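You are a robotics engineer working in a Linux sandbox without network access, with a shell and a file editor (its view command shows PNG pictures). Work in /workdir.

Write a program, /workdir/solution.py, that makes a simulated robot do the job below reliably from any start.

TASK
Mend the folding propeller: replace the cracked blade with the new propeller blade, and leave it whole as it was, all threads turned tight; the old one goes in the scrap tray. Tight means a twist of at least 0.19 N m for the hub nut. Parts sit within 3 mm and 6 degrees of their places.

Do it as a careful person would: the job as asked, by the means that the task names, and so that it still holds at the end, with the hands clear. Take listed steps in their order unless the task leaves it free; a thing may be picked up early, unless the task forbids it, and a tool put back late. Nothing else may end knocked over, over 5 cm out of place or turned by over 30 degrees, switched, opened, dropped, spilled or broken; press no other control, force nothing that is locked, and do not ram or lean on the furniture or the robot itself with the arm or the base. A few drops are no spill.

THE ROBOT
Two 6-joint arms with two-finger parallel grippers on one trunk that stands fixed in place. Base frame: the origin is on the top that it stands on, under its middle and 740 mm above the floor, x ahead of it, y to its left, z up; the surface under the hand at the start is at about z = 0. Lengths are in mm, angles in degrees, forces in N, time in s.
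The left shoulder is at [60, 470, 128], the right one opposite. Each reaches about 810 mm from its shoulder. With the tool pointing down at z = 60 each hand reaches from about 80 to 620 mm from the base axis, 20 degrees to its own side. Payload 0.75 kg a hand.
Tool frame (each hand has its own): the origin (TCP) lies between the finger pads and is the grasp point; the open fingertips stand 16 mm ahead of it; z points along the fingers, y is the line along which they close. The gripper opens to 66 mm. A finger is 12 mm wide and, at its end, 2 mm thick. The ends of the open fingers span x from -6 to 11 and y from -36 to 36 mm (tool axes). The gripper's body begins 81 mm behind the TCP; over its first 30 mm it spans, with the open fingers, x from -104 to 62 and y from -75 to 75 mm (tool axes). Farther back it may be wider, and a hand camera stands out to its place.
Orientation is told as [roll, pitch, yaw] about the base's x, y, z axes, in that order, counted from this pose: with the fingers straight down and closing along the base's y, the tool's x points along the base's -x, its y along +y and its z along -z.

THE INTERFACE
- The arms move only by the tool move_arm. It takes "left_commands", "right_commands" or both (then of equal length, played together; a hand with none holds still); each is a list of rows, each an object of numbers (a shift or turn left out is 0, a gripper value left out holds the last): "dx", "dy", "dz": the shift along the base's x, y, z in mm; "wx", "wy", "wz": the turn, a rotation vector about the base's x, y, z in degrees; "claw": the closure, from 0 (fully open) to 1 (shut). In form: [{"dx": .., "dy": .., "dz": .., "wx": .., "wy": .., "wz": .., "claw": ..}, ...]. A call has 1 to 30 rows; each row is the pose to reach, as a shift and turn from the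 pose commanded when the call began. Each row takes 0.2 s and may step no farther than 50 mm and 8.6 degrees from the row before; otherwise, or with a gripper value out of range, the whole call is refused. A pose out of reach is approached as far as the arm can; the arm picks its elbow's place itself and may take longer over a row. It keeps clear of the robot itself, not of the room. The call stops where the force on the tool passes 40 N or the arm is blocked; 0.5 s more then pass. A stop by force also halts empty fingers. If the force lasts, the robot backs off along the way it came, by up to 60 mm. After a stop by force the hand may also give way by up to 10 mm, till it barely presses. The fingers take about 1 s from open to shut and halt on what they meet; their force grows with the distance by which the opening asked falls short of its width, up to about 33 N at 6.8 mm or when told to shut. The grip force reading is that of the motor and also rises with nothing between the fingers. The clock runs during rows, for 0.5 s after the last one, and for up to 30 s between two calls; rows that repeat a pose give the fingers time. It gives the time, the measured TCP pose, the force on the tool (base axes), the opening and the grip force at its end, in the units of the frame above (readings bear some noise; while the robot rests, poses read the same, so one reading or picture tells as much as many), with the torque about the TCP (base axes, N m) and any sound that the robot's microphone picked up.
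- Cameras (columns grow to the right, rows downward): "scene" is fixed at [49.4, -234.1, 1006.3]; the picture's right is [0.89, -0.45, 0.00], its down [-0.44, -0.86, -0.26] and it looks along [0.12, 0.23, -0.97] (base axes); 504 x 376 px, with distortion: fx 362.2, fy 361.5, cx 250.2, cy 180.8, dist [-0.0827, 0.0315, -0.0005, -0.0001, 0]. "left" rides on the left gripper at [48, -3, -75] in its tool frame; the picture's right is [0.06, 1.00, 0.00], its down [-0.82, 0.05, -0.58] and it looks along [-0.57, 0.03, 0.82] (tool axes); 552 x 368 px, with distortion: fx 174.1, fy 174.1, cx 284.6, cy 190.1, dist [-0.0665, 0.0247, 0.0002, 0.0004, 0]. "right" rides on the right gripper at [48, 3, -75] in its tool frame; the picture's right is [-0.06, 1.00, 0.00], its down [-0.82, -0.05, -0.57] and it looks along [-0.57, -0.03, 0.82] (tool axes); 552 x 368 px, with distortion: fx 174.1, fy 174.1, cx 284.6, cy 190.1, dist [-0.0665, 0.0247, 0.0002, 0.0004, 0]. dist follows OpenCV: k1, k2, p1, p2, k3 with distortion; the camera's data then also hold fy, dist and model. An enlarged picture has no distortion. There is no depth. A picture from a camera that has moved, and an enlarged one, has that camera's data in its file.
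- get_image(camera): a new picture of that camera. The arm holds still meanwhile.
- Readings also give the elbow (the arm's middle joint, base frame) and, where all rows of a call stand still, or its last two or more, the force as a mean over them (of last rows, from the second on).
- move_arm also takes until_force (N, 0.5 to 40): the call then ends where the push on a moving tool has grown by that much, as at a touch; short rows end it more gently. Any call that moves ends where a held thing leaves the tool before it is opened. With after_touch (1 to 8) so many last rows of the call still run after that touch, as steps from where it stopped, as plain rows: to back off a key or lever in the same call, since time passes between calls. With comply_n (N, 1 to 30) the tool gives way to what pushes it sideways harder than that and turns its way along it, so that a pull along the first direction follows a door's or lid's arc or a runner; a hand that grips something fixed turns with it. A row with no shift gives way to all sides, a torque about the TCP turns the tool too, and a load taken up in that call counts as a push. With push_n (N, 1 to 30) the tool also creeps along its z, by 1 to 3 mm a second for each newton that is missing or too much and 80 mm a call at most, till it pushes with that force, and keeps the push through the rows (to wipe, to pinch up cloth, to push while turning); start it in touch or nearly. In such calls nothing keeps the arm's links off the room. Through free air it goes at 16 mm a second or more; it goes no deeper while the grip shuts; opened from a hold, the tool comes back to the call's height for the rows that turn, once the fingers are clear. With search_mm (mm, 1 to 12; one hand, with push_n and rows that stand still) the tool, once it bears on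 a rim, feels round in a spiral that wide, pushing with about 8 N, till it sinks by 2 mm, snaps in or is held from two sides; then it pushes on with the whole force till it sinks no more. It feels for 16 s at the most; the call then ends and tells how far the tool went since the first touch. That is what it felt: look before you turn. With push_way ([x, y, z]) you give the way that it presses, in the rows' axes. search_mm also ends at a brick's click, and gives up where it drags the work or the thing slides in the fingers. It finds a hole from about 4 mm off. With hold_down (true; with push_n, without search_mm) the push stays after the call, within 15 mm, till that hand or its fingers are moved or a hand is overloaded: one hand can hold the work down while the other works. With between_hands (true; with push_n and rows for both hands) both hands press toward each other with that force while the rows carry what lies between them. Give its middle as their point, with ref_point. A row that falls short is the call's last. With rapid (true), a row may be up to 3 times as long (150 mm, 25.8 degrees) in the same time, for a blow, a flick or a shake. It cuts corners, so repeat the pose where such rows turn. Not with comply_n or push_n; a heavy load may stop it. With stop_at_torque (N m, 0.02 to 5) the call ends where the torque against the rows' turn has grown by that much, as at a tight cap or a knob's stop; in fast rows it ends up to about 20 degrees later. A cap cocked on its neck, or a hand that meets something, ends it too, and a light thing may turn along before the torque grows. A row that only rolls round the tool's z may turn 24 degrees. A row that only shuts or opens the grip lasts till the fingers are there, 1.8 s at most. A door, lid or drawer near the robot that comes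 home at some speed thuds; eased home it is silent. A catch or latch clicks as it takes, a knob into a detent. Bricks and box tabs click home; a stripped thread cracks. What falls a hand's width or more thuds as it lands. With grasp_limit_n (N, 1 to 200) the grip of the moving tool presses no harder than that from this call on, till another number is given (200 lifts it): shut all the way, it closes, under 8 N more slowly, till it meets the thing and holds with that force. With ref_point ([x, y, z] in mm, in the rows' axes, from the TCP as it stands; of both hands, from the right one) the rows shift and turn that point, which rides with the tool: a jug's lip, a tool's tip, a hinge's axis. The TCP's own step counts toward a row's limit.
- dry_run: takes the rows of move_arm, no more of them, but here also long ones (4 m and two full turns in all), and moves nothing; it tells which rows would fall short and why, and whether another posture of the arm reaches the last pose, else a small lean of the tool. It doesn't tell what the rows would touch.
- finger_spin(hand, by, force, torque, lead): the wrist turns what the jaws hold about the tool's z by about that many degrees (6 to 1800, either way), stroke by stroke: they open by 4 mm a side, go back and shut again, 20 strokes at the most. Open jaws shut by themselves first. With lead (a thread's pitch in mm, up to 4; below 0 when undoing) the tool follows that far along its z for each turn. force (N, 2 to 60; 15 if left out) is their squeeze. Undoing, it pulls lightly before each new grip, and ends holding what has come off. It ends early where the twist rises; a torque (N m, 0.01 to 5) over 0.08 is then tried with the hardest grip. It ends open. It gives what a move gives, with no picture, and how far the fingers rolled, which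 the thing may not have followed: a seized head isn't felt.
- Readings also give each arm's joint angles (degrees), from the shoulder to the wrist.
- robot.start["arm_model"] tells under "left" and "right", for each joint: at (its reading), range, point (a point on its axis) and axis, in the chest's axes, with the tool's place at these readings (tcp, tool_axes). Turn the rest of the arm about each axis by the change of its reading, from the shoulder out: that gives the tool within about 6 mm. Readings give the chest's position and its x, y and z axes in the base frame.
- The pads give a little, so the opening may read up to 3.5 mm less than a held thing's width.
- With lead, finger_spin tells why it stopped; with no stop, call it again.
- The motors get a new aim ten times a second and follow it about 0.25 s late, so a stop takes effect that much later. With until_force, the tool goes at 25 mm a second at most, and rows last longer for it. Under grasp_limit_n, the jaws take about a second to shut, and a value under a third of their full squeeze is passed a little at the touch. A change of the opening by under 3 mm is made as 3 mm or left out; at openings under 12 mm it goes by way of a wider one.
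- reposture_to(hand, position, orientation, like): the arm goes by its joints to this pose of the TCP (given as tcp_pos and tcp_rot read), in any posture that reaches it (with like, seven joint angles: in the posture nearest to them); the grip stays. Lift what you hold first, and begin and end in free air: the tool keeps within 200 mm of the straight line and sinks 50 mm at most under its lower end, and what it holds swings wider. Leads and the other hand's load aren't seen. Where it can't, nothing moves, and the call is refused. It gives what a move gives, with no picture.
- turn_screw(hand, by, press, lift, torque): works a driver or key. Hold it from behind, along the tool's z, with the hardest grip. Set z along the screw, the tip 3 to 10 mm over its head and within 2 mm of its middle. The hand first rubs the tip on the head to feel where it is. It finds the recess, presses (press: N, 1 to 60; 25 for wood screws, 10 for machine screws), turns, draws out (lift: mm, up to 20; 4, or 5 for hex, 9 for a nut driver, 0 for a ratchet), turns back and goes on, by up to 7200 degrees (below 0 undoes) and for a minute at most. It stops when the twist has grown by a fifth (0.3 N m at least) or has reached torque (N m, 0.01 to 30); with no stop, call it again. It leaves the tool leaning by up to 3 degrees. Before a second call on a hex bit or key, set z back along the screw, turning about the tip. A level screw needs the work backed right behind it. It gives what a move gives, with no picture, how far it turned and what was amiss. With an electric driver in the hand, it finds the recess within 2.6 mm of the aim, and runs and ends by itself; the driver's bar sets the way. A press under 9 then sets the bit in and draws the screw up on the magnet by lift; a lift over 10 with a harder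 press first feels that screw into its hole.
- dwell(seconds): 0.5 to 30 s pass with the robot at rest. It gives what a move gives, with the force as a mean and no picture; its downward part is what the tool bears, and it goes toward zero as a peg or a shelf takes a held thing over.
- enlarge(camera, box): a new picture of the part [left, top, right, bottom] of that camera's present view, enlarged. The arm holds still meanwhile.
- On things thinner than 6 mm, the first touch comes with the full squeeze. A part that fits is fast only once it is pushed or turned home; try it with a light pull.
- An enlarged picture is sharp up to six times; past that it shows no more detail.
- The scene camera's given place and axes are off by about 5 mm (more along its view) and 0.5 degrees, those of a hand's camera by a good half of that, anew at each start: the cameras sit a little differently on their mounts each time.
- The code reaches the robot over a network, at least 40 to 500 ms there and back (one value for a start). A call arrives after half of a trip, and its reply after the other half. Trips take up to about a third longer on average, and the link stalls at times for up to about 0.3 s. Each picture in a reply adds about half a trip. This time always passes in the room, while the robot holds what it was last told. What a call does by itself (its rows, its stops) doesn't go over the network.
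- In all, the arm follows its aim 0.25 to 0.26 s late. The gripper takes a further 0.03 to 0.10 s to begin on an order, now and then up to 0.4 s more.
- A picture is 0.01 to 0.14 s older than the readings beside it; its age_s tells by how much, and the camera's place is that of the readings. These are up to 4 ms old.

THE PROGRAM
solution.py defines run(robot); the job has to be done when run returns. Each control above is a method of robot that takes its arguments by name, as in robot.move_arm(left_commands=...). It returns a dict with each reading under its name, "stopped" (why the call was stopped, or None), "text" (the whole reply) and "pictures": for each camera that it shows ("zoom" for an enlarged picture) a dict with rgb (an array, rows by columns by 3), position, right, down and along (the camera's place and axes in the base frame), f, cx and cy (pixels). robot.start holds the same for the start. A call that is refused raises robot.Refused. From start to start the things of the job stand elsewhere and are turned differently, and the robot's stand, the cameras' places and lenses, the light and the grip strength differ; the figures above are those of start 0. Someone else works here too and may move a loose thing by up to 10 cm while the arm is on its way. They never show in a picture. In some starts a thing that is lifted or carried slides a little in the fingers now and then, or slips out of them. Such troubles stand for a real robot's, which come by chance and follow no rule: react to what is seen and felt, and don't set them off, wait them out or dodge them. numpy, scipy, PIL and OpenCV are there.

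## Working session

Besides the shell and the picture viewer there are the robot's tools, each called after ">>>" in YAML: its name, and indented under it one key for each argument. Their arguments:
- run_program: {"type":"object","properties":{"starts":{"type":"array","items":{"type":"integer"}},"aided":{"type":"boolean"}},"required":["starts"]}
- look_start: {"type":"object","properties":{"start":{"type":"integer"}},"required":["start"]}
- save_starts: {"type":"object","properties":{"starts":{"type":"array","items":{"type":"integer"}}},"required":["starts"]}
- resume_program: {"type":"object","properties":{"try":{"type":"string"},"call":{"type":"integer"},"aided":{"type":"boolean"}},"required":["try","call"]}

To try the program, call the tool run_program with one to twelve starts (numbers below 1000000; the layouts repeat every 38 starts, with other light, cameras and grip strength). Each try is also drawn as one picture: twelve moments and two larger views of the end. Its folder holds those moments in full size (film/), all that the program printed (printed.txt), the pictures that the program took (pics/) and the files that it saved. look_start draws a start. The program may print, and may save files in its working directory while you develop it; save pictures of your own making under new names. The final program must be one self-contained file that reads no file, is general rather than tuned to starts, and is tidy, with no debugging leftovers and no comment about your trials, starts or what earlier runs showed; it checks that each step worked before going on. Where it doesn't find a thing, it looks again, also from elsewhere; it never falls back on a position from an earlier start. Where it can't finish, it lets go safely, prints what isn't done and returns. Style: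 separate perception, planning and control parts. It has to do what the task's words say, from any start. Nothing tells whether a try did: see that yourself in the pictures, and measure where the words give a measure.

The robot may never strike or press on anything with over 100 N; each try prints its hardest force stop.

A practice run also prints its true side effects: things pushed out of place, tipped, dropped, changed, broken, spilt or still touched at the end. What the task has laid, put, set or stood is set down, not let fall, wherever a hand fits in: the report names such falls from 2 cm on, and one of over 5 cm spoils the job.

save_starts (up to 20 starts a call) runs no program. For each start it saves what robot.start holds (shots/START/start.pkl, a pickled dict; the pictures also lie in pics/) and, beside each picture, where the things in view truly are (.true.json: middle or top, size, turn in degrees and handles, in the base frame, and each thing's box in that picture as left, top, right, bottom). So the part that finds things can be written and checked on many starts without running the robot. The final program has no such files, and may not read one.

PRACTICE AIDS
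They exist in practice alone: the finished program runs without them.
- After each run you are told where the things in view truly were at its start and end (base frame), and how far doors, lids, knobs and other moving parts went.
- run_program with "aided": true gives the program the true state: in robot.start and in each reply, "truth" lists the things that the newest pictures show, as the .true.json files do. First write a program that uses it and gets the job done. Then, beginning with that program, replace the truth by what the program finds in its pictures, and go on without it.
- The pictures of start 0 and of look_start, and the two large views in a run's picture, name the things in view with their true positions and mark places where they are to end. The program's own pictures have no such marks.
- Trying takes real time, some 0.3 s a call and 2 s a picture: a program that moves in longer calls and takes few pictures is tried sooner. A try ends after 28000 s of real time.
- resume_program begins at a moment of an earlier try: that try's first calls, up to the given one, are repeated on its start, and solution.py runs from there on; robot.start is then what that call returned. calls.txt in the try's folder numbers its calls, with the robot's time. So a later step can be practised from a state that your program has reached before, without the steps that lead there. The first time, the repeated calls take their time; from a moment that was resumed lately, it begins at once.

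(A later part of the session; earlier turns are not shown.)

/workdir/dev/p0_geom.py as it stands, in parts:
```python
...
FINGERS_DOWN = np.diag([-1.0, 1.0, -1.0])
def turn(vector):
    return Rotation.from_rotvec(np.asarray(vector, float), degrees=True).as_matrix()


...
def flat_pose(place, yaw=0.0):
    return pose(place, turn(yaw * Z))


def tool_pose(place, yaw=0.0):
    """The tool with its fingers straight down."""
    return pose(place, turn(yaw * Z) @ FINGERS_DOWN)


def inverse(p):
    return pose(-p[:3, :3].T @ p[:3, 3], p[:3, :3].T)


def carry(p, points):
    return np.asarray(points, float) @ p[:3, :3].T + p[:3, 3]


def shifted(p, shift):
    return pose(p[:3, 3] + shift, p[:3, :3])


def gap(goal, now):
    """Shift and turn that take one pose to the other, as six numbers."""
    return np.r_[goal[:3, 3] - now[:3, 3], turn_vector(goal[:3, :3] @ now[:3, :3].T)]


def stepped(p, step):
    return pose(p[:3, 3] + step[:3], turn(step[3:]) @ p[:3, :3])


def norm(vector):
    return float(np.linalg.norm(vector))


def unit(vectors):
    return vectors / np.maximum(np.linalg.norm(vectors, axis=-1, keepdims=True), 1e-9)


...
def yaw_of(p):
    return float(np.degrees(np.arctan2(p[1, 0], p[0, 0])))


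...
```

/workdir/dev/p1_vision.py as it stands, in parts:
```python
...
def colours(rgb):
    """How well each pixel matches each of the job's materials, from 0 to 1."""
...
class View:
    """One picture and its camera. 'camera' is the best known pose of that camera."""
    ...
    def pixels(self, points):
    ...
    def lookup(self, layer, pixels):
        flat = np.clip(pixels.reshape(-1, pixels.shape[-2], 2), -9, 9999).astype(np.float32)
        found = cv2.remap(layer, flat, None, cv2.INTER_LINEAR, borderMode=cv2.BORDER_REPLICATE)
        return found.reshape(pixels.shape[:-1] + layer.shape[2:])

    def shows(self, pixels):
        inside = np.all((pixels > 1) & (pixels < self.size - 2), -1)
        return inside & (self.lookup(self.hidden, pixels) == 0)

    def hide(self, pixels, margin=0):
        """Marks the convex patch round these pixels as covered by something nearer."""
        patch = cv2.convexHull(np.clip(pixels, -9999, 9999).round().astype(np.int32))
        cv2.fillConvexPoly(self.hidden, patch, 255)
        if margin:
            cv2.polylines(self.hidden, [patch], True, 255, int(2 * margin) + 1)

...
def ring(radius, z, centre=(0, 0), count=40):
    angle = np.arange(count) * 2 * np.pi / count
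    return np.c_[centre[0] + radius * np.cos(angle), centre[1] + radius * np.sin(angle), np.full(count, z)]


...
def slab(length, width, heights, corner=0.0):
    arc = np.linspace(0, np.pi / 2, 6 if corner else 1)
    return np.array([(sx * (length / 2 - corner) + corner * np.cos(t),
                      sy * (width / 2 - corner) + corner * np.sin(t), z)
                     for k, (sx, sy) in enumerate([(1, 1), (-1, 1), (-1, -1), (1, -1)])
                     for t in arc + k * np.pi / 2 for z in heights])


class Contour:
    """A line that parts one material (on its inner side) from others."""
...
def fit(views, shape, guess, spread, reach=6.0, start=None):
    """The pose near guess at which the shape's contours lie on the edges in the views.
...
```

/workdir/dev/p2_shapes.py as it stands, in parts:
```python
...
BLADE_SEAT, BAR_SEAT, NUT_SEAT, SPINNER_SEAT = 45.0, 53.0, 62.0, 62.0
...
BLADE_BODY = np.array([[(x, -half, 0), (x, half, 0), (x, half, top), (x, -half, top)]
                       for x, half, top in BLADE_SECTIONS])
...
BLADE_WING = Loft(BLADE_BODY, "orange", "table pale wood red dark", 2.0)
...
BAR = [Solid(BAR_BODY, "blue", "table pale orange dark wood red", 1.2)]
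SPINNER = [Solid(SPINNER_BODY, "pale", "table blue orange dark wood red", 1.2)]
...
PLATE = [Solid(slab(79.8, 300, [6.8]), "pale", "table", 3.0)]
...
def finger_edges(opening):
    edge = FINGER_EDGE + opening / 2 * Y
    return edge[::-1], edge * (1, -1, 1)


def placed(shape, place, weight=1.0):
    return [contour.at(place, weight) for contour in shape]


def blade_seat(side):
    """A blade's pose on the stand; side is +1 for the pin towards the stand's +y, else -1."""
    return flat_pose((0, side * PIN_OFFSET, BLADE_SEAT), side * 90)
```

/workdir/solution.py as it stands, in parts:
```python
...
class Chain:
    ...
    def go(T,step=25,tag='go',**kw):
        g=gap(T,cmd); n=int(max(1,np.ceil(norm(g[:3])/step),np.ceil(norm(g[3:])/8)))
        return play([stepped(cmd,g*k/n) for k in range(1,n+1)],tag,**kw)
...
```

View /workdir/pics/m.png

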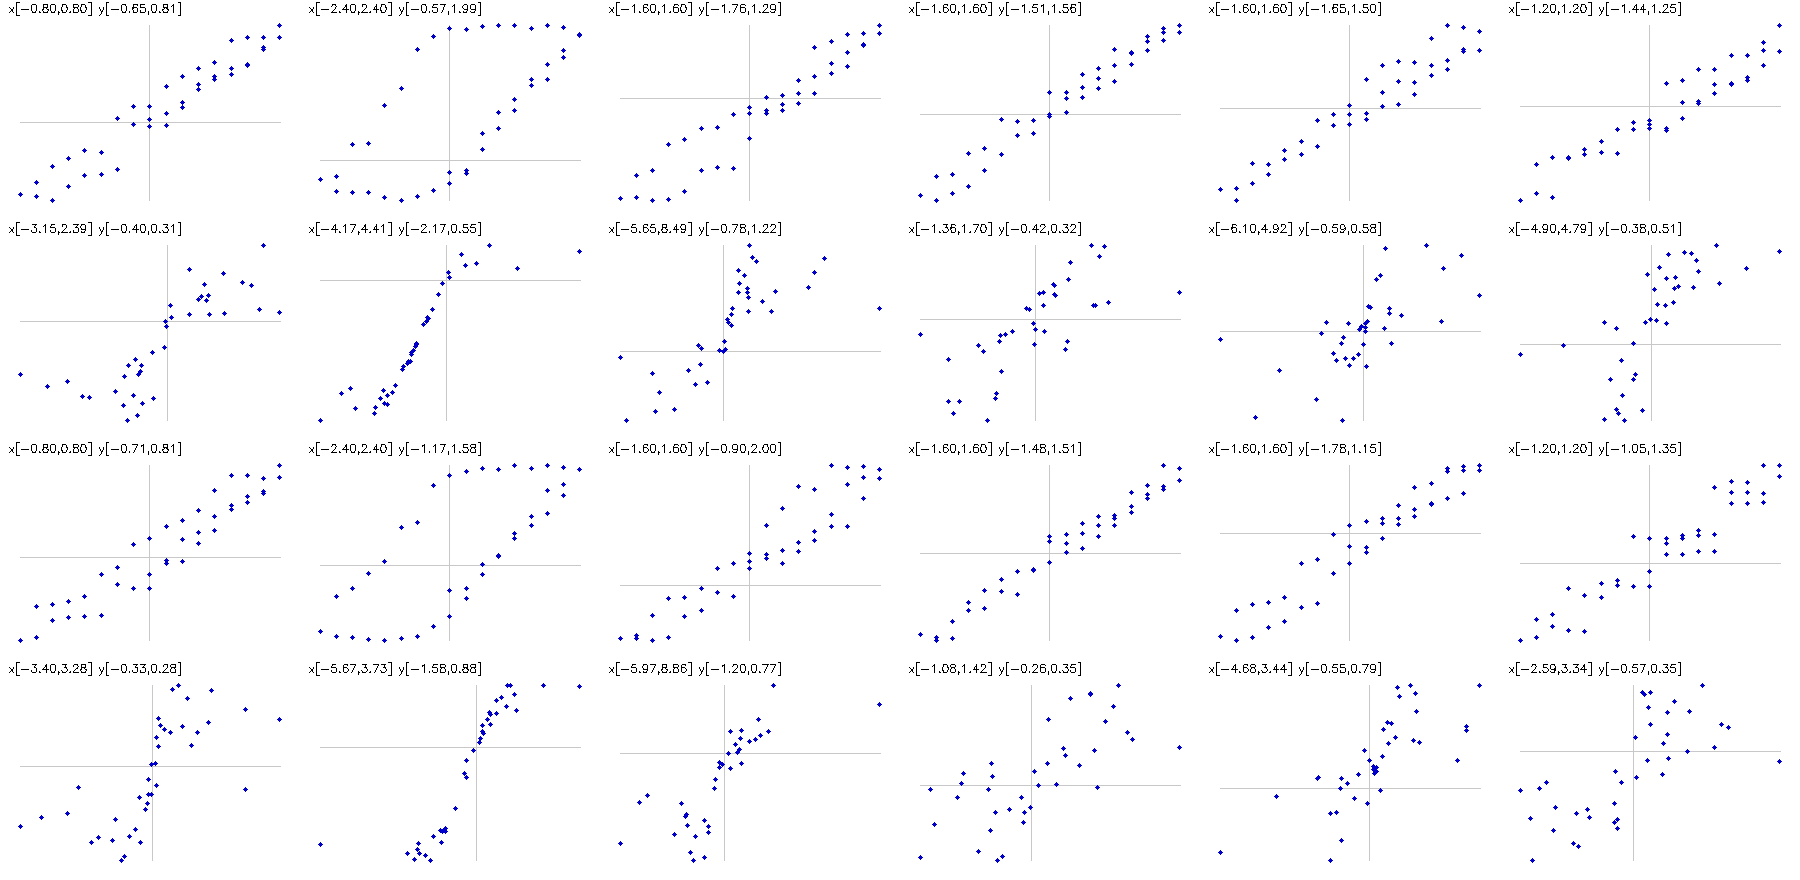

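```bash
cd /workdir; cat > dev/p4_arm.py <<'E'

# ============================================================================
# Control: the arms
# ============================================================================

JOINT_PLAY = np.array([0.17, 1.1, 0.5, 0.17, 0.3, 0.27])
JOINT_ERROR = np.array([1.0, 1.5, 1.5, 3.0, 3.0, 3.0])
FULL_OPENING = 66.0
ROW_KEYS = ("dx", "dy", "dz", "wx", "wy", "wz")


class Trouble(Exception):
    """A step did not work."""


class Chain:
    """An arm's kinematics, from the robot's own description."""

    def __init__(self, model, chest):
        self.used = [k for k, axis in enumerate(model["axis"]) if norm(axis) > 0.5]
        self.at = np.array(model["at"])[self.used]
        self.range = np.array(model["range"])[self.used]
        self.points = np.array(model["point"])[self.used] + chest
        self.axes = unit(np.array(model["axis"])[self.used])
        axes = Rotation.from_matrix(np.array(model["tool_axes"]).T).as_matrix()
        self.tool = pose(np.array(model["tcp"]) + chest, axes)
        self.shoulder = self.points[1]

    def forward(self, joints):
        """The tool's pose and its change for one degree of each joint."""
        link, points, axes = np.eye(4), [], []
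        for point, axis, rotation in zip(self.points, self.axes, turn(self.axes * (joints - self.at)[:, None])):
            points.append(carry(link, point))
            axes.append(link[:3, :3] @ axis)
            link = link @ pose(point - rotation @ point, rotation)
        tool, axes = link @ self.tool, np.array(axes)
        return tool, np.vstack([np.radians(np.cross(axes, tool[:3, 3] - points).T), axes.T])

    def solve(self, goal, joints):
        """The joint angles for a pose, from a nearby posture; None where it is out of reach."""
        for _ in range(40):
            tool, slopes = self.forward(joints)
            miss = gap(goal, tool)
            if norm(miss) < 0.003:
                inside = np.all((joints > self.range[:, 0]) & (joints < self.range[:, 1]))
                return joints if inside else None
            step = np.linalg.solve(slopes.T @ slopes + 1e-4 * np.eye(6), slopes.T @ miss)
            joints = joints + step / max(1.0, np.abs(step).max() / 15)
        return None


class Link:
    """The robot and its newest readings."""

    def __init__(self, robot):
        self.robot, self.readings = robot, robot.start

    def call(self, name, **arguments):
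        reply = getattr(self.robot, name)(**arguments)
        if "left_tcp_pos" in reply:
            self.readings = reply
        return reply

    def look(self, camera):
        return View(self.call("get_image", camera=camera)["pictures"][camera])

    def look_closer(self, camera, wide, points):
        """An enlarged view of the part of a wide view that holds these points."""
        spots = wide.pixels(np.asarray(points, float))
        low, high = spots.min(0), spots.max(0)
        half = wide.size / 2 * np.clip(((high - low) / wide.size).max(), 1 / 6, 0.9)
        middle = np.clip((low + high) / 2, half, wide.size - half)
        box = [int(v) for v in (*(middle - half), *(middle + half))]
        view = View(self.call("enlarge", camera=camera, box=box)["pictures"]["zoom"])
        view.camera = wide.camera
        return view


class Arm:
    """Moves one hand by its true pose, allowing for the joints' play and for the errors of their readings."""

    def __init__(self, link, side):
        self.link, self.side = link, side
        self.sign = 1 if side == "left" else -1
        start = link.readings
        self.chain = Chain(start["arm_model"][side], np.array(start["chest position"]))
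        self.lead = np.zeros(6)
        self.joint_error, self.tool_error = np.zeros(6), np.zeros(6)
        self.mount = inverse(self.read_pose) @ View(start["pictures"][side]).camera
        self.mount_known = False

    def reading(self, name):
        return self.link.readings[f"{self.side}_{name}"]

    @property
    def read_pose(self):
        rotation = Rotation.from_euler("xyz", self.reading("tcp_rot"), degrees=True).as_matrix()
        return pose(self.reading("tcp_pos"), rotation @ FINGERS_DOWN)

    @property
    def joints(self):
        rough = np.array(self.reading("joint angles"))[self.chain.used]
        fine = self.chain.solve(self.read_pose, rough)
        return rough if fine is None else fine

    @property
    def pose(self):
        return stepped(self.chain.forward(self.joints + self.joint_error)[0], self.tool_error)

    @property
    def opening(self):
        return self.reading("gripper_width")

    def set_true_pose(self, true):
        """Takes a measured pose of the tool as the truth, and puts the readings' error down to the joints."""
        joints = self.joints
        tool, slopes = self.chain.forward(joints)
        scale = np.array([2.0, 2.0, 2.0, 0.3, 0.3, 0.3])
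        slopes = slopes / scale[:, None]
        self.joint_error = np.linalg.solve(slopes.T @ slopes + np.diag(JOINT_ERROR ** -2.0),
                                           slopes.T @ (gap(true, tool) / scale))
        self.tool_error = gap(true, self.chain.forward(joints + self.joint_error)[0])

    def joints_along(self, poses):
        """The joint readings at which the tool is truly at these poses; None where one is out of reach."""
        joints, path = self.joints + self.joint_error, []
        for goal in poses:
            joints = self.chain.solve(stepped(goal, -self.tool_error), joints)
            if joints is None:
                return None
            path.append(joints - self.joint_error)
        return path

    def play(self, path, **options):
        """Sends a path of joint readings. Each joint's aim leads it by its play, in the way it has to go."""
        start = previous = self.joints
        aim, lead, rows = self.chain.forward(start + self.lead)[0], self.lead, []
        for joints in path:
            limit = np.maximum(JOINT_PLAY, np.abs(lead) * (lead * (joints - previous) >= 0))
            lead = np.clip(lead + (joints - previous) * JOINT_PLAY / 0.04, -limit, limit)
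            rows.append(dict(zip(ROW_KEYS, map(float, gap(self.chain.forward(joints + lead)[0], aim)))))
            previous = joints
        reply = self.link.call("move_arm", **{f"{self.side}_commands": rows}, **options)
        now = self.joints
        if reply["stopped"]:
            self.lead = np.zeros(6)
            return reply
        lead = lead + previous - now
        slid = (np.abs(now - start) > 0.25) & (np.abs(previous - start) > 0.1) & (lead * (now - start) > 0)
        self.lead = np.clip(lead, -JOINT_PLAY * np.where(slid, 1.15, 2.0), JOINT_PLAY * np.where(slid, 1.15, 2.0))
        return reply

    def move(self, *goals, pace=25.0, **options):
        """Goes through the poses in straight lines, at pace mm a row. Tells why it stopped, if it did."""
        poses, last = [], self.pose
        for goal in goals:
            step = gap(goal, last)
            rows = int(np.ceil(max(norm(step[:3]) / pace, norm(step[3:]) / min(6.5, pace / 2), 1e-6)))
            poses += [stepped(last, step * k / rows) for k in range(1, rows + 1)]
            last = goal
        path = self.joints_along(poses)
        if path is None:
            raise Trouble(f"the {self.side} hand cannot reach {np.round(last[:3, 3])}")
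        for first in range(0, len(path), 30):
            stopped = self.play(path[first:first + 30], **options)["stopped"]
            if stopped:
                return stopped
        return None

    def settle(self, goal, within=0.6, point=(0, 0, 16), height=None, angle=0.6, tries=8):
        """Nudges the joints till a point of the tool is where the goal has it. Tells whether it got there."""
        point = pose(point)
        allowed = np.array([within, within, height or 1.5 * within, angle, angle, angle])
        for attempt in range(tries + 1):
            now = self.pose
            miss = gap(goal @ point, now @ point) / allowed
            if max(norm(miss[:2]), abs(miss[2]), norm(miss[3:5]), abs(miss[5])) < 1:
                return True
            if attempt == tries:
                return False
            joints = self.joints
            slopes = self.chain.forward(joints + self.joint_error)[1]
            slopes[:3] += np.radians(np.cross(slopes[3:].T, now[:3, :3] @ point[:3, 3]).T)
            self.play([joints + fewest_joints(slopes / allowed[:, None], miss)])

    def open_to(self, opening):
        self.link.call("move_arm", **{f"{self.side}_commands": [{"claw": 1 - opening / FULL_OPENING}]})

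    def shut(self, force=200):
        self.link.call("move_arm", **{f"{self.side}_commands": [{"claw": 1.0}] * 2}, grasp_limit_n=force)

    def look(self):
        view = self.link.look(self.side)
        view.camera = self.pose @ self.mount
        return view

    def hide_fingers(self, view):
        for edge in finger_edges(max(self.opening, 0.0)):
            spots = view.pixels(carry(view.camera @ inverse(self.mount), edge))
            far = [spots[k] + 900 * unit(spots[k] - spots[j]) for k, j in ((0, 1), (-1, -2))]
            view.hide(np.vstack([spots, far]), margin=1 + view.focal[0] / 300)


def fewest_joints(slopes, miss):
    """A joint step that takes most of the miss away and stirs as few joints as it can: each may stick or jump."""
    scatter = np.sum((slopes * np.array([0.07, 0.15, 0.13, 0.07, 0.09, 0.09])) ** 2, 0)
    best_cost, best = np.inf, None
    for choice in range(1, 64):
        used = [k for k in range(6) if choice >> k & 1]
        step = np.zeros(6)
        step[used] = np.linalg.lstsq(slopes[:, used], miss, rcond=None)[0]
        cost = norm(slopes @ step - miss) ** 2 + 0.5 * scatter[used].sum() + 0.02 * norm(step) ** 2
        if cost < best_cost:
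            best_cost, best = cost, step
    return best

E
cat >> dev/p1_vision.py <<'E'

def top_view(view, z, middle, radius, cell):
    """The colours on the level z round a point as a map (rows along x), and which cells are in view."""
    offsets = np.arange(-round(radius / cell), round(radius / cell) + 1) * cell
    xs, ys = np.meshgrid(middle[0] + offsets, middle[1] + offsets, indexing="ij")
    points = np.stack([xs, ys, np.full_like(xs, z)], -1)
    spots = view.pixels(points)
    local = carry(inverse(view.camera), points)
    shown = view.shows(spots) & (local[..., 2] > 0.45 * np.linalg.norm(local, axis=-1))
    return {k: v * shown for k, v in colours(view.lookup(view.image, spots)).items()}, shown, points


def search(view, material, outlines, z, middle, radius, yaws, cell=2.5, most=3):
    """The level poses, best first, at which a footprint is filled with a material and its border is not."""
    half = int(max(np.linalg.norm(o[:, :2], axis=1).max() for o in outlines) / cell) + 5
    maps, shown, points = top_view(view, z, middle, radius + half * cell, cell)
    paint = np.max([maps[k] for k in material.split()], 0).astype(np.float32)
    scores = []
    for yaw in yaws:
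        inside = np.zeros((2 * half + 1,) * 2, np.uint8)
        for outline in outlines:
            corners = carry(flat_pose((0, 0, 0), yaw), outline)[:, 1::-1] / cell + half
            cv2.fillPoly(inside, [np.round(corners * 16).astype(np.int32)], 1, shift=4)
        border = cv2.dilate(inside, np.ones((9, 9))) - cv2.dilate(inside, np.ones((3, 3)))
        kernel = (inside / inside.sum() - border / border.sum()).astype(np.float32)
        scores.append(cv2.matchTemplate(paint, kernel, cv2.TM_CCORR))
    scores, found = np.array(scores), []
    for _ in range(most):
        k, row, column = np.unravel_index(scores.argmax(), scores.shape)
        found.append((float(scores[k, row, column]), flat_pose(points[row + half, column + half], yaws[k])))
        near = max(half // 3, 4)
        scores[:, max(row - near, 0):row + near + 1, max(column - near, 0):column + near + 1] = -1
    return found

E
cat >> dev/p2_shapes.py <<'E'

BLADE_FOOTPRINT = np.vstack([BLADE_BODY[:, 0], BLADE_BODY[::-1, 1], ring(10.45, 0, count=12)[2:11]])

E
cat > dev/dbg.py <<'E'
import pickle, os
np.set_printoptions(precision=2, suppress=True, linewidth=170)
_LOG=open('log.txt','w'); _N=[0]; _REC=[]; _L=[None]
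def log(*a):
    _LOG.write(f"#{_N[0]} "+' '.join(f'{x:.2f}' if isinstance(x,(float,np.floating)) else str(x) for x in a)+'\n'); _LOG.flush()
def six(p):
    R=p[:3,:3]
    if R[2,2]<0: R=R@FINGERS_DOWN
    return np.r_[p[:3,3],Rotation.from_matrix(R).as_euler('xyz',degrees=True)]
_call=Link.call
def _logged(self,name,**kw):
    r=_call(self,name,**kw); _N[0]+=1; _L[0]=r
    _REC.append((name,kw,{k:v for k,v in r.items() if k!='pictures'}))
    if r.get('stopped'): log('STOPPED',r['stopped'])
    return r
Link.call=_logged
def st(a,tag=''):
    log(tag,a.side,six(a.pose),'F',a.reading('force'),'T',a.reading('torque'),'w',a.opening,'g',a.reading('grasp_force'))
def truth(*names):
    for t in _L[0].get('truth') or []:
        if 'centre' in t and any(n in t['name'] for n in names): log('   truth',t['name'],t['centre'],t['yaw'],t['tilt'])
def extra(r): log('   text:',' | '.join(l for l in r['text'].split('\n') if not l.startswith(('left','right','chest','time'))))
def keep(tag,view,*items):
    im=np.clip(view.image,0,255).astype(np.uint8)[:,:,::-1].copy()
    v=copy.copy(view); v.image=v.image.astype(np.float16)
    pickle.dump((v.__dict__,[p for s,p in items]),open(f'v{_N[0]:03d}_{tag}.pkl','wb'))
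    for shape,place in items:
        for c in shape:
            pts=c.outline(carry(inverse(place),view.camera[:3,3]))[0]
            if len(pts):
                for u in view.pixels(carry(place,pts))[::2]:
                    if abs(u).max()<2000: cv2.circle(im,tuple(np.round(u*8).astype(int)),5,(255,0,255),-1,cv2.LINE_AA,3)
    cv2.imwrite(f'v{_N[0]:03d}_{tag}.png',im)
def done(): pickle.dump(_REC,open('rec.pkl','wb'))
E
cat > dev/x0.py <<'E'
def stand_shape(sides=(1,-1)):
    s=list(PLATE)
    for k in sides: s+=placed([BLADE_WING],blade_seat(k),0.5)
    return s
def find_stand(view,middle,radius,yaws):
    foot=[carry(blade_seat(k),BLADE_FOOTPRINT) for k in (1,-1)]
    sc,p=search(view,'orange',foot,BLADE_SEAT,middle,radius,yaws,most=1)[0]
    log('search',sc,six(p))
    return shifted(p,-BLADE_SEAT*Z)
def calib(arm,wide):
    tool=wide.camera@inverse(arm.mount)
    z=arm.link.look_closer(arm.side,wide,carry(tool,np.vstack(finger_edges(arm.opening))))
    vs=[copy.copy(wide),z]
    for v in vs: v.camera=arm.mount
    f=fit(vs,[Contour(e,'dark','light',0.7) for e in finger_edges(arm.opening)],pose(),[3,3,3,.3,.3,.3],8)
    log('mount',gap(f.pose,pose()),f.support)
    arm.mount=inverse(f.pose)@arm.mount; wide.camera=arm.pose@arm.mount
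def fix(arm,S,shape,first=False,tag='fix'):
    v=arm.look(); g=S
    if first: calib(arm,v)
    arm.hide_fingers(v)
    if first: g=find_stand(v,S[:3,3],40,yaw_of(S)+np.arange(-10,11,2.))
    f=fit([v],shape,g,[15,15,15,4,4,4] if first else [3,3,3,1,1,1],14 if first else 4)
    keep(tag,v,(shape,f.pose))
    old=arm.pose; arm.set_true_pose(S@inverse(f.pose)@old); v.camera=arm.pose@arm.mount
    log(tag,gap(arm.pose,old),f.support,f.count,f.doubt)
    return v
def begin(robot):
    link=Link(robot); L,R=Arm(link,'left'),Arm(link,'right')
    w=View(robot.start['pictures']['scene'])
    S=find_stand(w,(220,0),200,np.arange(-88,90,4.))
    z=link.look_closer('scene',w,carry(S,slab(100,400,(0,100))))
    f=fit([z],stand_shape()+placed(BAR,flat_pose((0,0,BAR_SEAT),90)),S,[10,10,10,.5,.5,4],8)
    log('scene',six(f.pose),f.support); S=flat_pose(f.pose[:3,3]*[1,1,0],yaw_of(f.pose))
    return link,L,R,S
E
cat > dev/e5.py <<'E'
def run(robot):
  try:
    link,L,R,S=begin(robot)
    a,o=(L,R) if S[1,3]>-20 else (R,L)
    o.move(tool_pose((330,o.sign*470,270)))
    yaw=-90*a.sign
    at=lambda z,x=0,y=0,yw=yaw:S@tool_pose((x,y,z),yw)
    a.move(at(190)); st(a)
    sh=stand_shape()+placed(BAR,flat_pose((0,0,BAR_SEAT),90))+placed(SPINNER,pose((0,0,SPINNER_SEAT)))
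    fix(a,S,sh,True)
    a.move(at(135)); st(a); fix(a,S,sh)
    n=_N[0]; log(a.settle(at(135)),_N[0]-n); st(a); fix(a,S,sh)
    for z in (120,105,88):
        a.move(at(z),pace=5); st(a,'moved')
        n=_N[0]; log(a.settle(at(z)),_N[0]-n); st(a); v=fix(a,S,sh)
    a.shut(); st(a,'shut'); extra(link.readings); fix(a,S,sh)
    log('CHECKPOINT')
    for z in (90,93,96,100,106,120,140):
        a.move(at(z),pace=2); st(a,'lift'); truth('spinner','nut'); extra(link.readings)
    v=fix(a,S,stand_shape())
    a.move(at(140,70,0)); v=fix(a,S,stand_shape())
    w=link.look('scene'); keep('scene',link.look_closer('scene',w,carry(S,slab(100,100,(0,100))))); truth('spinner','nut')
  finally: done()
E
cat > b.sh <<'E'
#!/bin/bash
cd /workdir/dev; cat p0_geom.py p1_vision.py p2_shapes.py p4_arm.py dbg.py "$@" > ../solution.py; python3 -m py_compile ../solution.py
E
chmod +x b.sh; ./b.sh x0.py e5.py
```

```text
(no output)
```

>>> run_program:
  starts: [3]
  aided: true

```text
start 3: the program ran to its end; ended at 51 s after 50 calls; force stops 0; side effects: blade spinner is still touched; picture: runs/008_start3/film.png
truly, at the start (base frame, mm): propeller blade middle [269.0, 372.0, 28.0], turned -5.0 degrees; propeller blade middle [215.0, 153.0, 49.0], turned 90.0 degrees; clamp bar middle [215.0, 50.0, 57.0], turned -90.0 degrees; spinner middle [215.0, 50.0, 85.0], turned -90.0 degrees; cracked blade middle [215.0, -53.0, 49.0], turned -90.0 degrees; scrap tray top [247.0, -273.0, 4.0], turned -72.0 degrees; blade rest middle [267.0, 372.0, 12.0], turned -95.0 degrees; leaflet middle [549.0, 48.0, 133.0], turned -94.0 degrees; scrap tray middle [247.0, -273.0, 14.0], turned -72.0 degrees; parts bin middle [550.0, 390.0, 30.0], turned -90.0 degrees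; copper link middle [-20.0, -150.0, 8.0], turned -90.0 degrees; parts bin middle [550.0, 560.0, 30.0], turned -90.0 degrees
truly, at the end (base frame, mm): propeller blade middle [269.0, 372.0, 28.0], turned -5.0 degrees; propeller blade middle [215.0, 153.0, 49.0], turned 90.0 degrees; clamp bar middle [215.0, 50.0, 57.0], turned -90.0 degrees; hub nut middle [215.0, 50.0, 69.0], turned -90.0 degrees; spinner middle [286.0, 47.0, 139.0], turned -91.0 degrees; cracked blade middle [215.0, -53.0, 49.0], turned -90.0 degrees; scrap tray top [247.0, -273.0, 4.0], turned -72.0 degrees; leaflet middle [549.0, 48.0, 133.0], turned -94.0 degrees; scrap tray middle [247.0, -273.0, 14.0], turned -72.0 degrees; field case middle [570.0, -380.0, 38.0], turned -90.0 degrees; blade rest middle [267.0, 372.0, 12.0], turned -95.0 degrees; copper link middle [-20.0, -150.0, 8.0], turned -90.0 degrees; parts bin middle [550.0, 390.0, 30.0], turned -90.0 degrees
```

```bash
cd /workdir; D=$(ls -d runs/* | tail -1); cat $D/log.txt; ls $D/*.png
```

```text
#0 search 0.79 [217.5  60.   45.    0.    0.    0. ]
#1 scene [220.38  59.73  -6.92   0.07   0.11  -0.74] 0.86
#3  left [219.4  60.2 184.8  -1.1   0.5 -91. ] F [-6.5, 16.8, -7.2] T [-0.01, 0.02, 0.01] w 66.10 g 0.10
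#5 mount [-1.7   0.54  0.9   0.13 -0.33 -0.1 ] 1.00
#5 search 0.48 [227.88  57.23  45.     0.     0.     1.26]
#5 fix [ 1.18 10.23  0.19 -2.33  3.01 -1.33] 0.75 555 [0.08 0.23 0.37 0.16 0.09 0.05]
#6  left [220.28  62.1  130.42  -0.46   0.7  -91.22] F [1.3, -3.9, 6.2] T [0.28, 0.2, -0.02] w 66.10 g 0.00
#7 fix [-0.02  0.68 -0.6   0.14 -0.14  0.12] 0.64 460 [0.06 0.2  0.3  0.15 0.07 0.04]
#12 True 5
#12  left [220.23  59.16 135.1    0.09   0.09 -90.71] F [5.6, -18.4, 2.8] T [0.35, 0.0, 0.0] w 66.10 g 0.10
#13 fix [-0.73  0.31 -0.48 -0.13  0.14  0.02] 0.70 502 [0.07 0.19 0.24 0.14 0.07 0.04]
#14 moved left [219.4   60.29 115.47  -0.34   0.45 -90.63] F [0.3, -3.5, 6.8] T [0.33, 0.16, 0.07] w 66.10 g 0.00
#20 True 6
#20  left [220.2   60.05 120.21  -0.23   0.15 -90.66] F [-5.5, 13.2, -1.8] T [-0.3, -0.2, 0.02] w 66.10 g 0.00
#21 fix [ 0.65 -0.28  0.55  0.02 -0.12 -0.07] 0.64 454 [0.06 0.19 0.28 0.14 0.07 0.04]
#22 moved left [220.65  58.96 104.87  -0.08   0.18 -90.67] F [1.8, -3.2, 6.4] T [0.34, 0.13, 0.0] w 66.10 g 0.00
#30 False 8
#30  left [220.69  60.43 105.69   0.14  -0.1  -90.56] F [5.9, -15.5, -0.6] T [0.26, 0.12, 0.06] w 66.10 g 0.00
#31 fix [-0.07 -0.7   1.05 -0.09 -0.04 -0.05] 0.59 415 [0.06 0.18 0.21 0.14 0.07 0.04]
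#32 moved left [219.7   61.4   86.92  -0.05  -0.21 -90.9 ] F [1.3, -3.4, 6.0] T [0.32, 0.22, 0.09] w 66.10 g 0.00
#35 True 3
#35  left [220.26  59.43  88.08  -0.17  -0.11 -90.73] F [-5.7, 15.9, -2.7] T [-0.26, -0.21, -0.06] w 66.10 g 0.00
#36 fix [ 0.04  0.63 -1.63 -0.02  0.06  0.06] 0.51 361 [0.06 0.17 0.19 0.13 0.06 0.04]
#37 shut left [220.5   59.87  86.63  -0.14  -0.11 -90.48] F [-4.6, 13.1, 0.3] T [-0.24, -0.31, -0.01] w 35.10 g 32.40
#37    text: 
#38 fix [ 0.12  0.05 -0.03  0.07  0.11  0.1 ] 0.46 274 [0.07 0.18 0.22 0.13 0.08 0.05]
#38 CHECKPOINT
#39 lift left [220.11  59.82  89.43  -0.13  -0.17 -91.1 ] F [0.2, 2.8, -8.4] T [-0.34, 0.03, 0.03] w 35.10 g 32.80
#39    truth spinner [214.0, 50.0, 89.0] -91.00 0
#39    text: heard: pop
#40 lift left [219.88  59.83  92.79   0.23   0.06 -91.06] F [0.0, 1.1, -10.0] T [-0.33, -0.06, -0.02] w 35.10 g 32.90
#40    truth spinner [214.0, 50.0, 92.0] -91.00 0
#40    text: 
#41 lift left [220.29  59.22  96.62  -0.06  -0.16 -90.88] F [0.0, 0.8, -9.5] T [-0.32, -0.21, -0.07] w 35.10 g 32.60
#41    truth spinner [215.0, 49.0, 96.0] -91.00 0
#41    text: 
#42 lift left [220.47  59.16 100.37  -0.09  -0.05 -90.62] F [-1.7, 1.3, -8.9] T [-0.37, -0.11, -0.05] w 35.10 g 33.50
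#42    truth spinner [215.0, 49.0, 99.0] -90.00 0
#42    text: 
#43 lift left [220.89  58.04 107.5   -0.1   -0.07 -91.  ] F [-0.1, 1.9, -9.6] T [-0.35, -0.09, 0.02] w 35.10 g 32.90
#43    truth spinner [215.0, 48.0, 107.0] -91.00 0
#43    text: 
#44 lift left [221.32  58.51 122.9    0.38  -0.25 -91.05] F [0.0, 2.2, -9.2] T [-0.36, 0.0, -0.06] w 35.10 g 33.30
#44    truth spinner [216.0, 49.0, 122.0] -91.00 1
#44    text: 
#45 lift left [221.55  57.29 144.57   0.12  -0.15 -90.58] F [-0.3, 3.6, -8.9] T [-0.29, -0.14, -0.09] w 35.10 g 32.50
#45    truth spinner [216.0, 48.0, 144.0] -90.00 0
#45    text: 
#46 fix [-0.44 -0.1   1.14  0.3  -0.03 -0.04] 0.55 209 [0.09 0.48 0.4  0.2  0.16 0.06]
#48 fix [ 0.82 -0.61 -2.18 -0.54  0.35  0.02] 0.58 117 [0.19 0.64 0.49 0.27 0.21 0.16]
#50    truth hub nut [215.0, 50.0, 69.0] -90.00 0
#50    truth spinner [286.0, 47.0, 139.0] -91.00 1
runs/008_start3/film.png
runs/008_start3/v005_fix.png
runs/008_start3/v007_fix.png
runs/008_start3/v013_fix.png
runs/008_start3/v021_fix.png
runs/008_start3/v031_fix.png
runs/008_start3/v036_fix.png
runs/008_start3/v038_fix.png
runs/008_start3/v046_fix.png
runs/008_start3/v048_fix.png
runs/008_start3/v050_scene.png
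```

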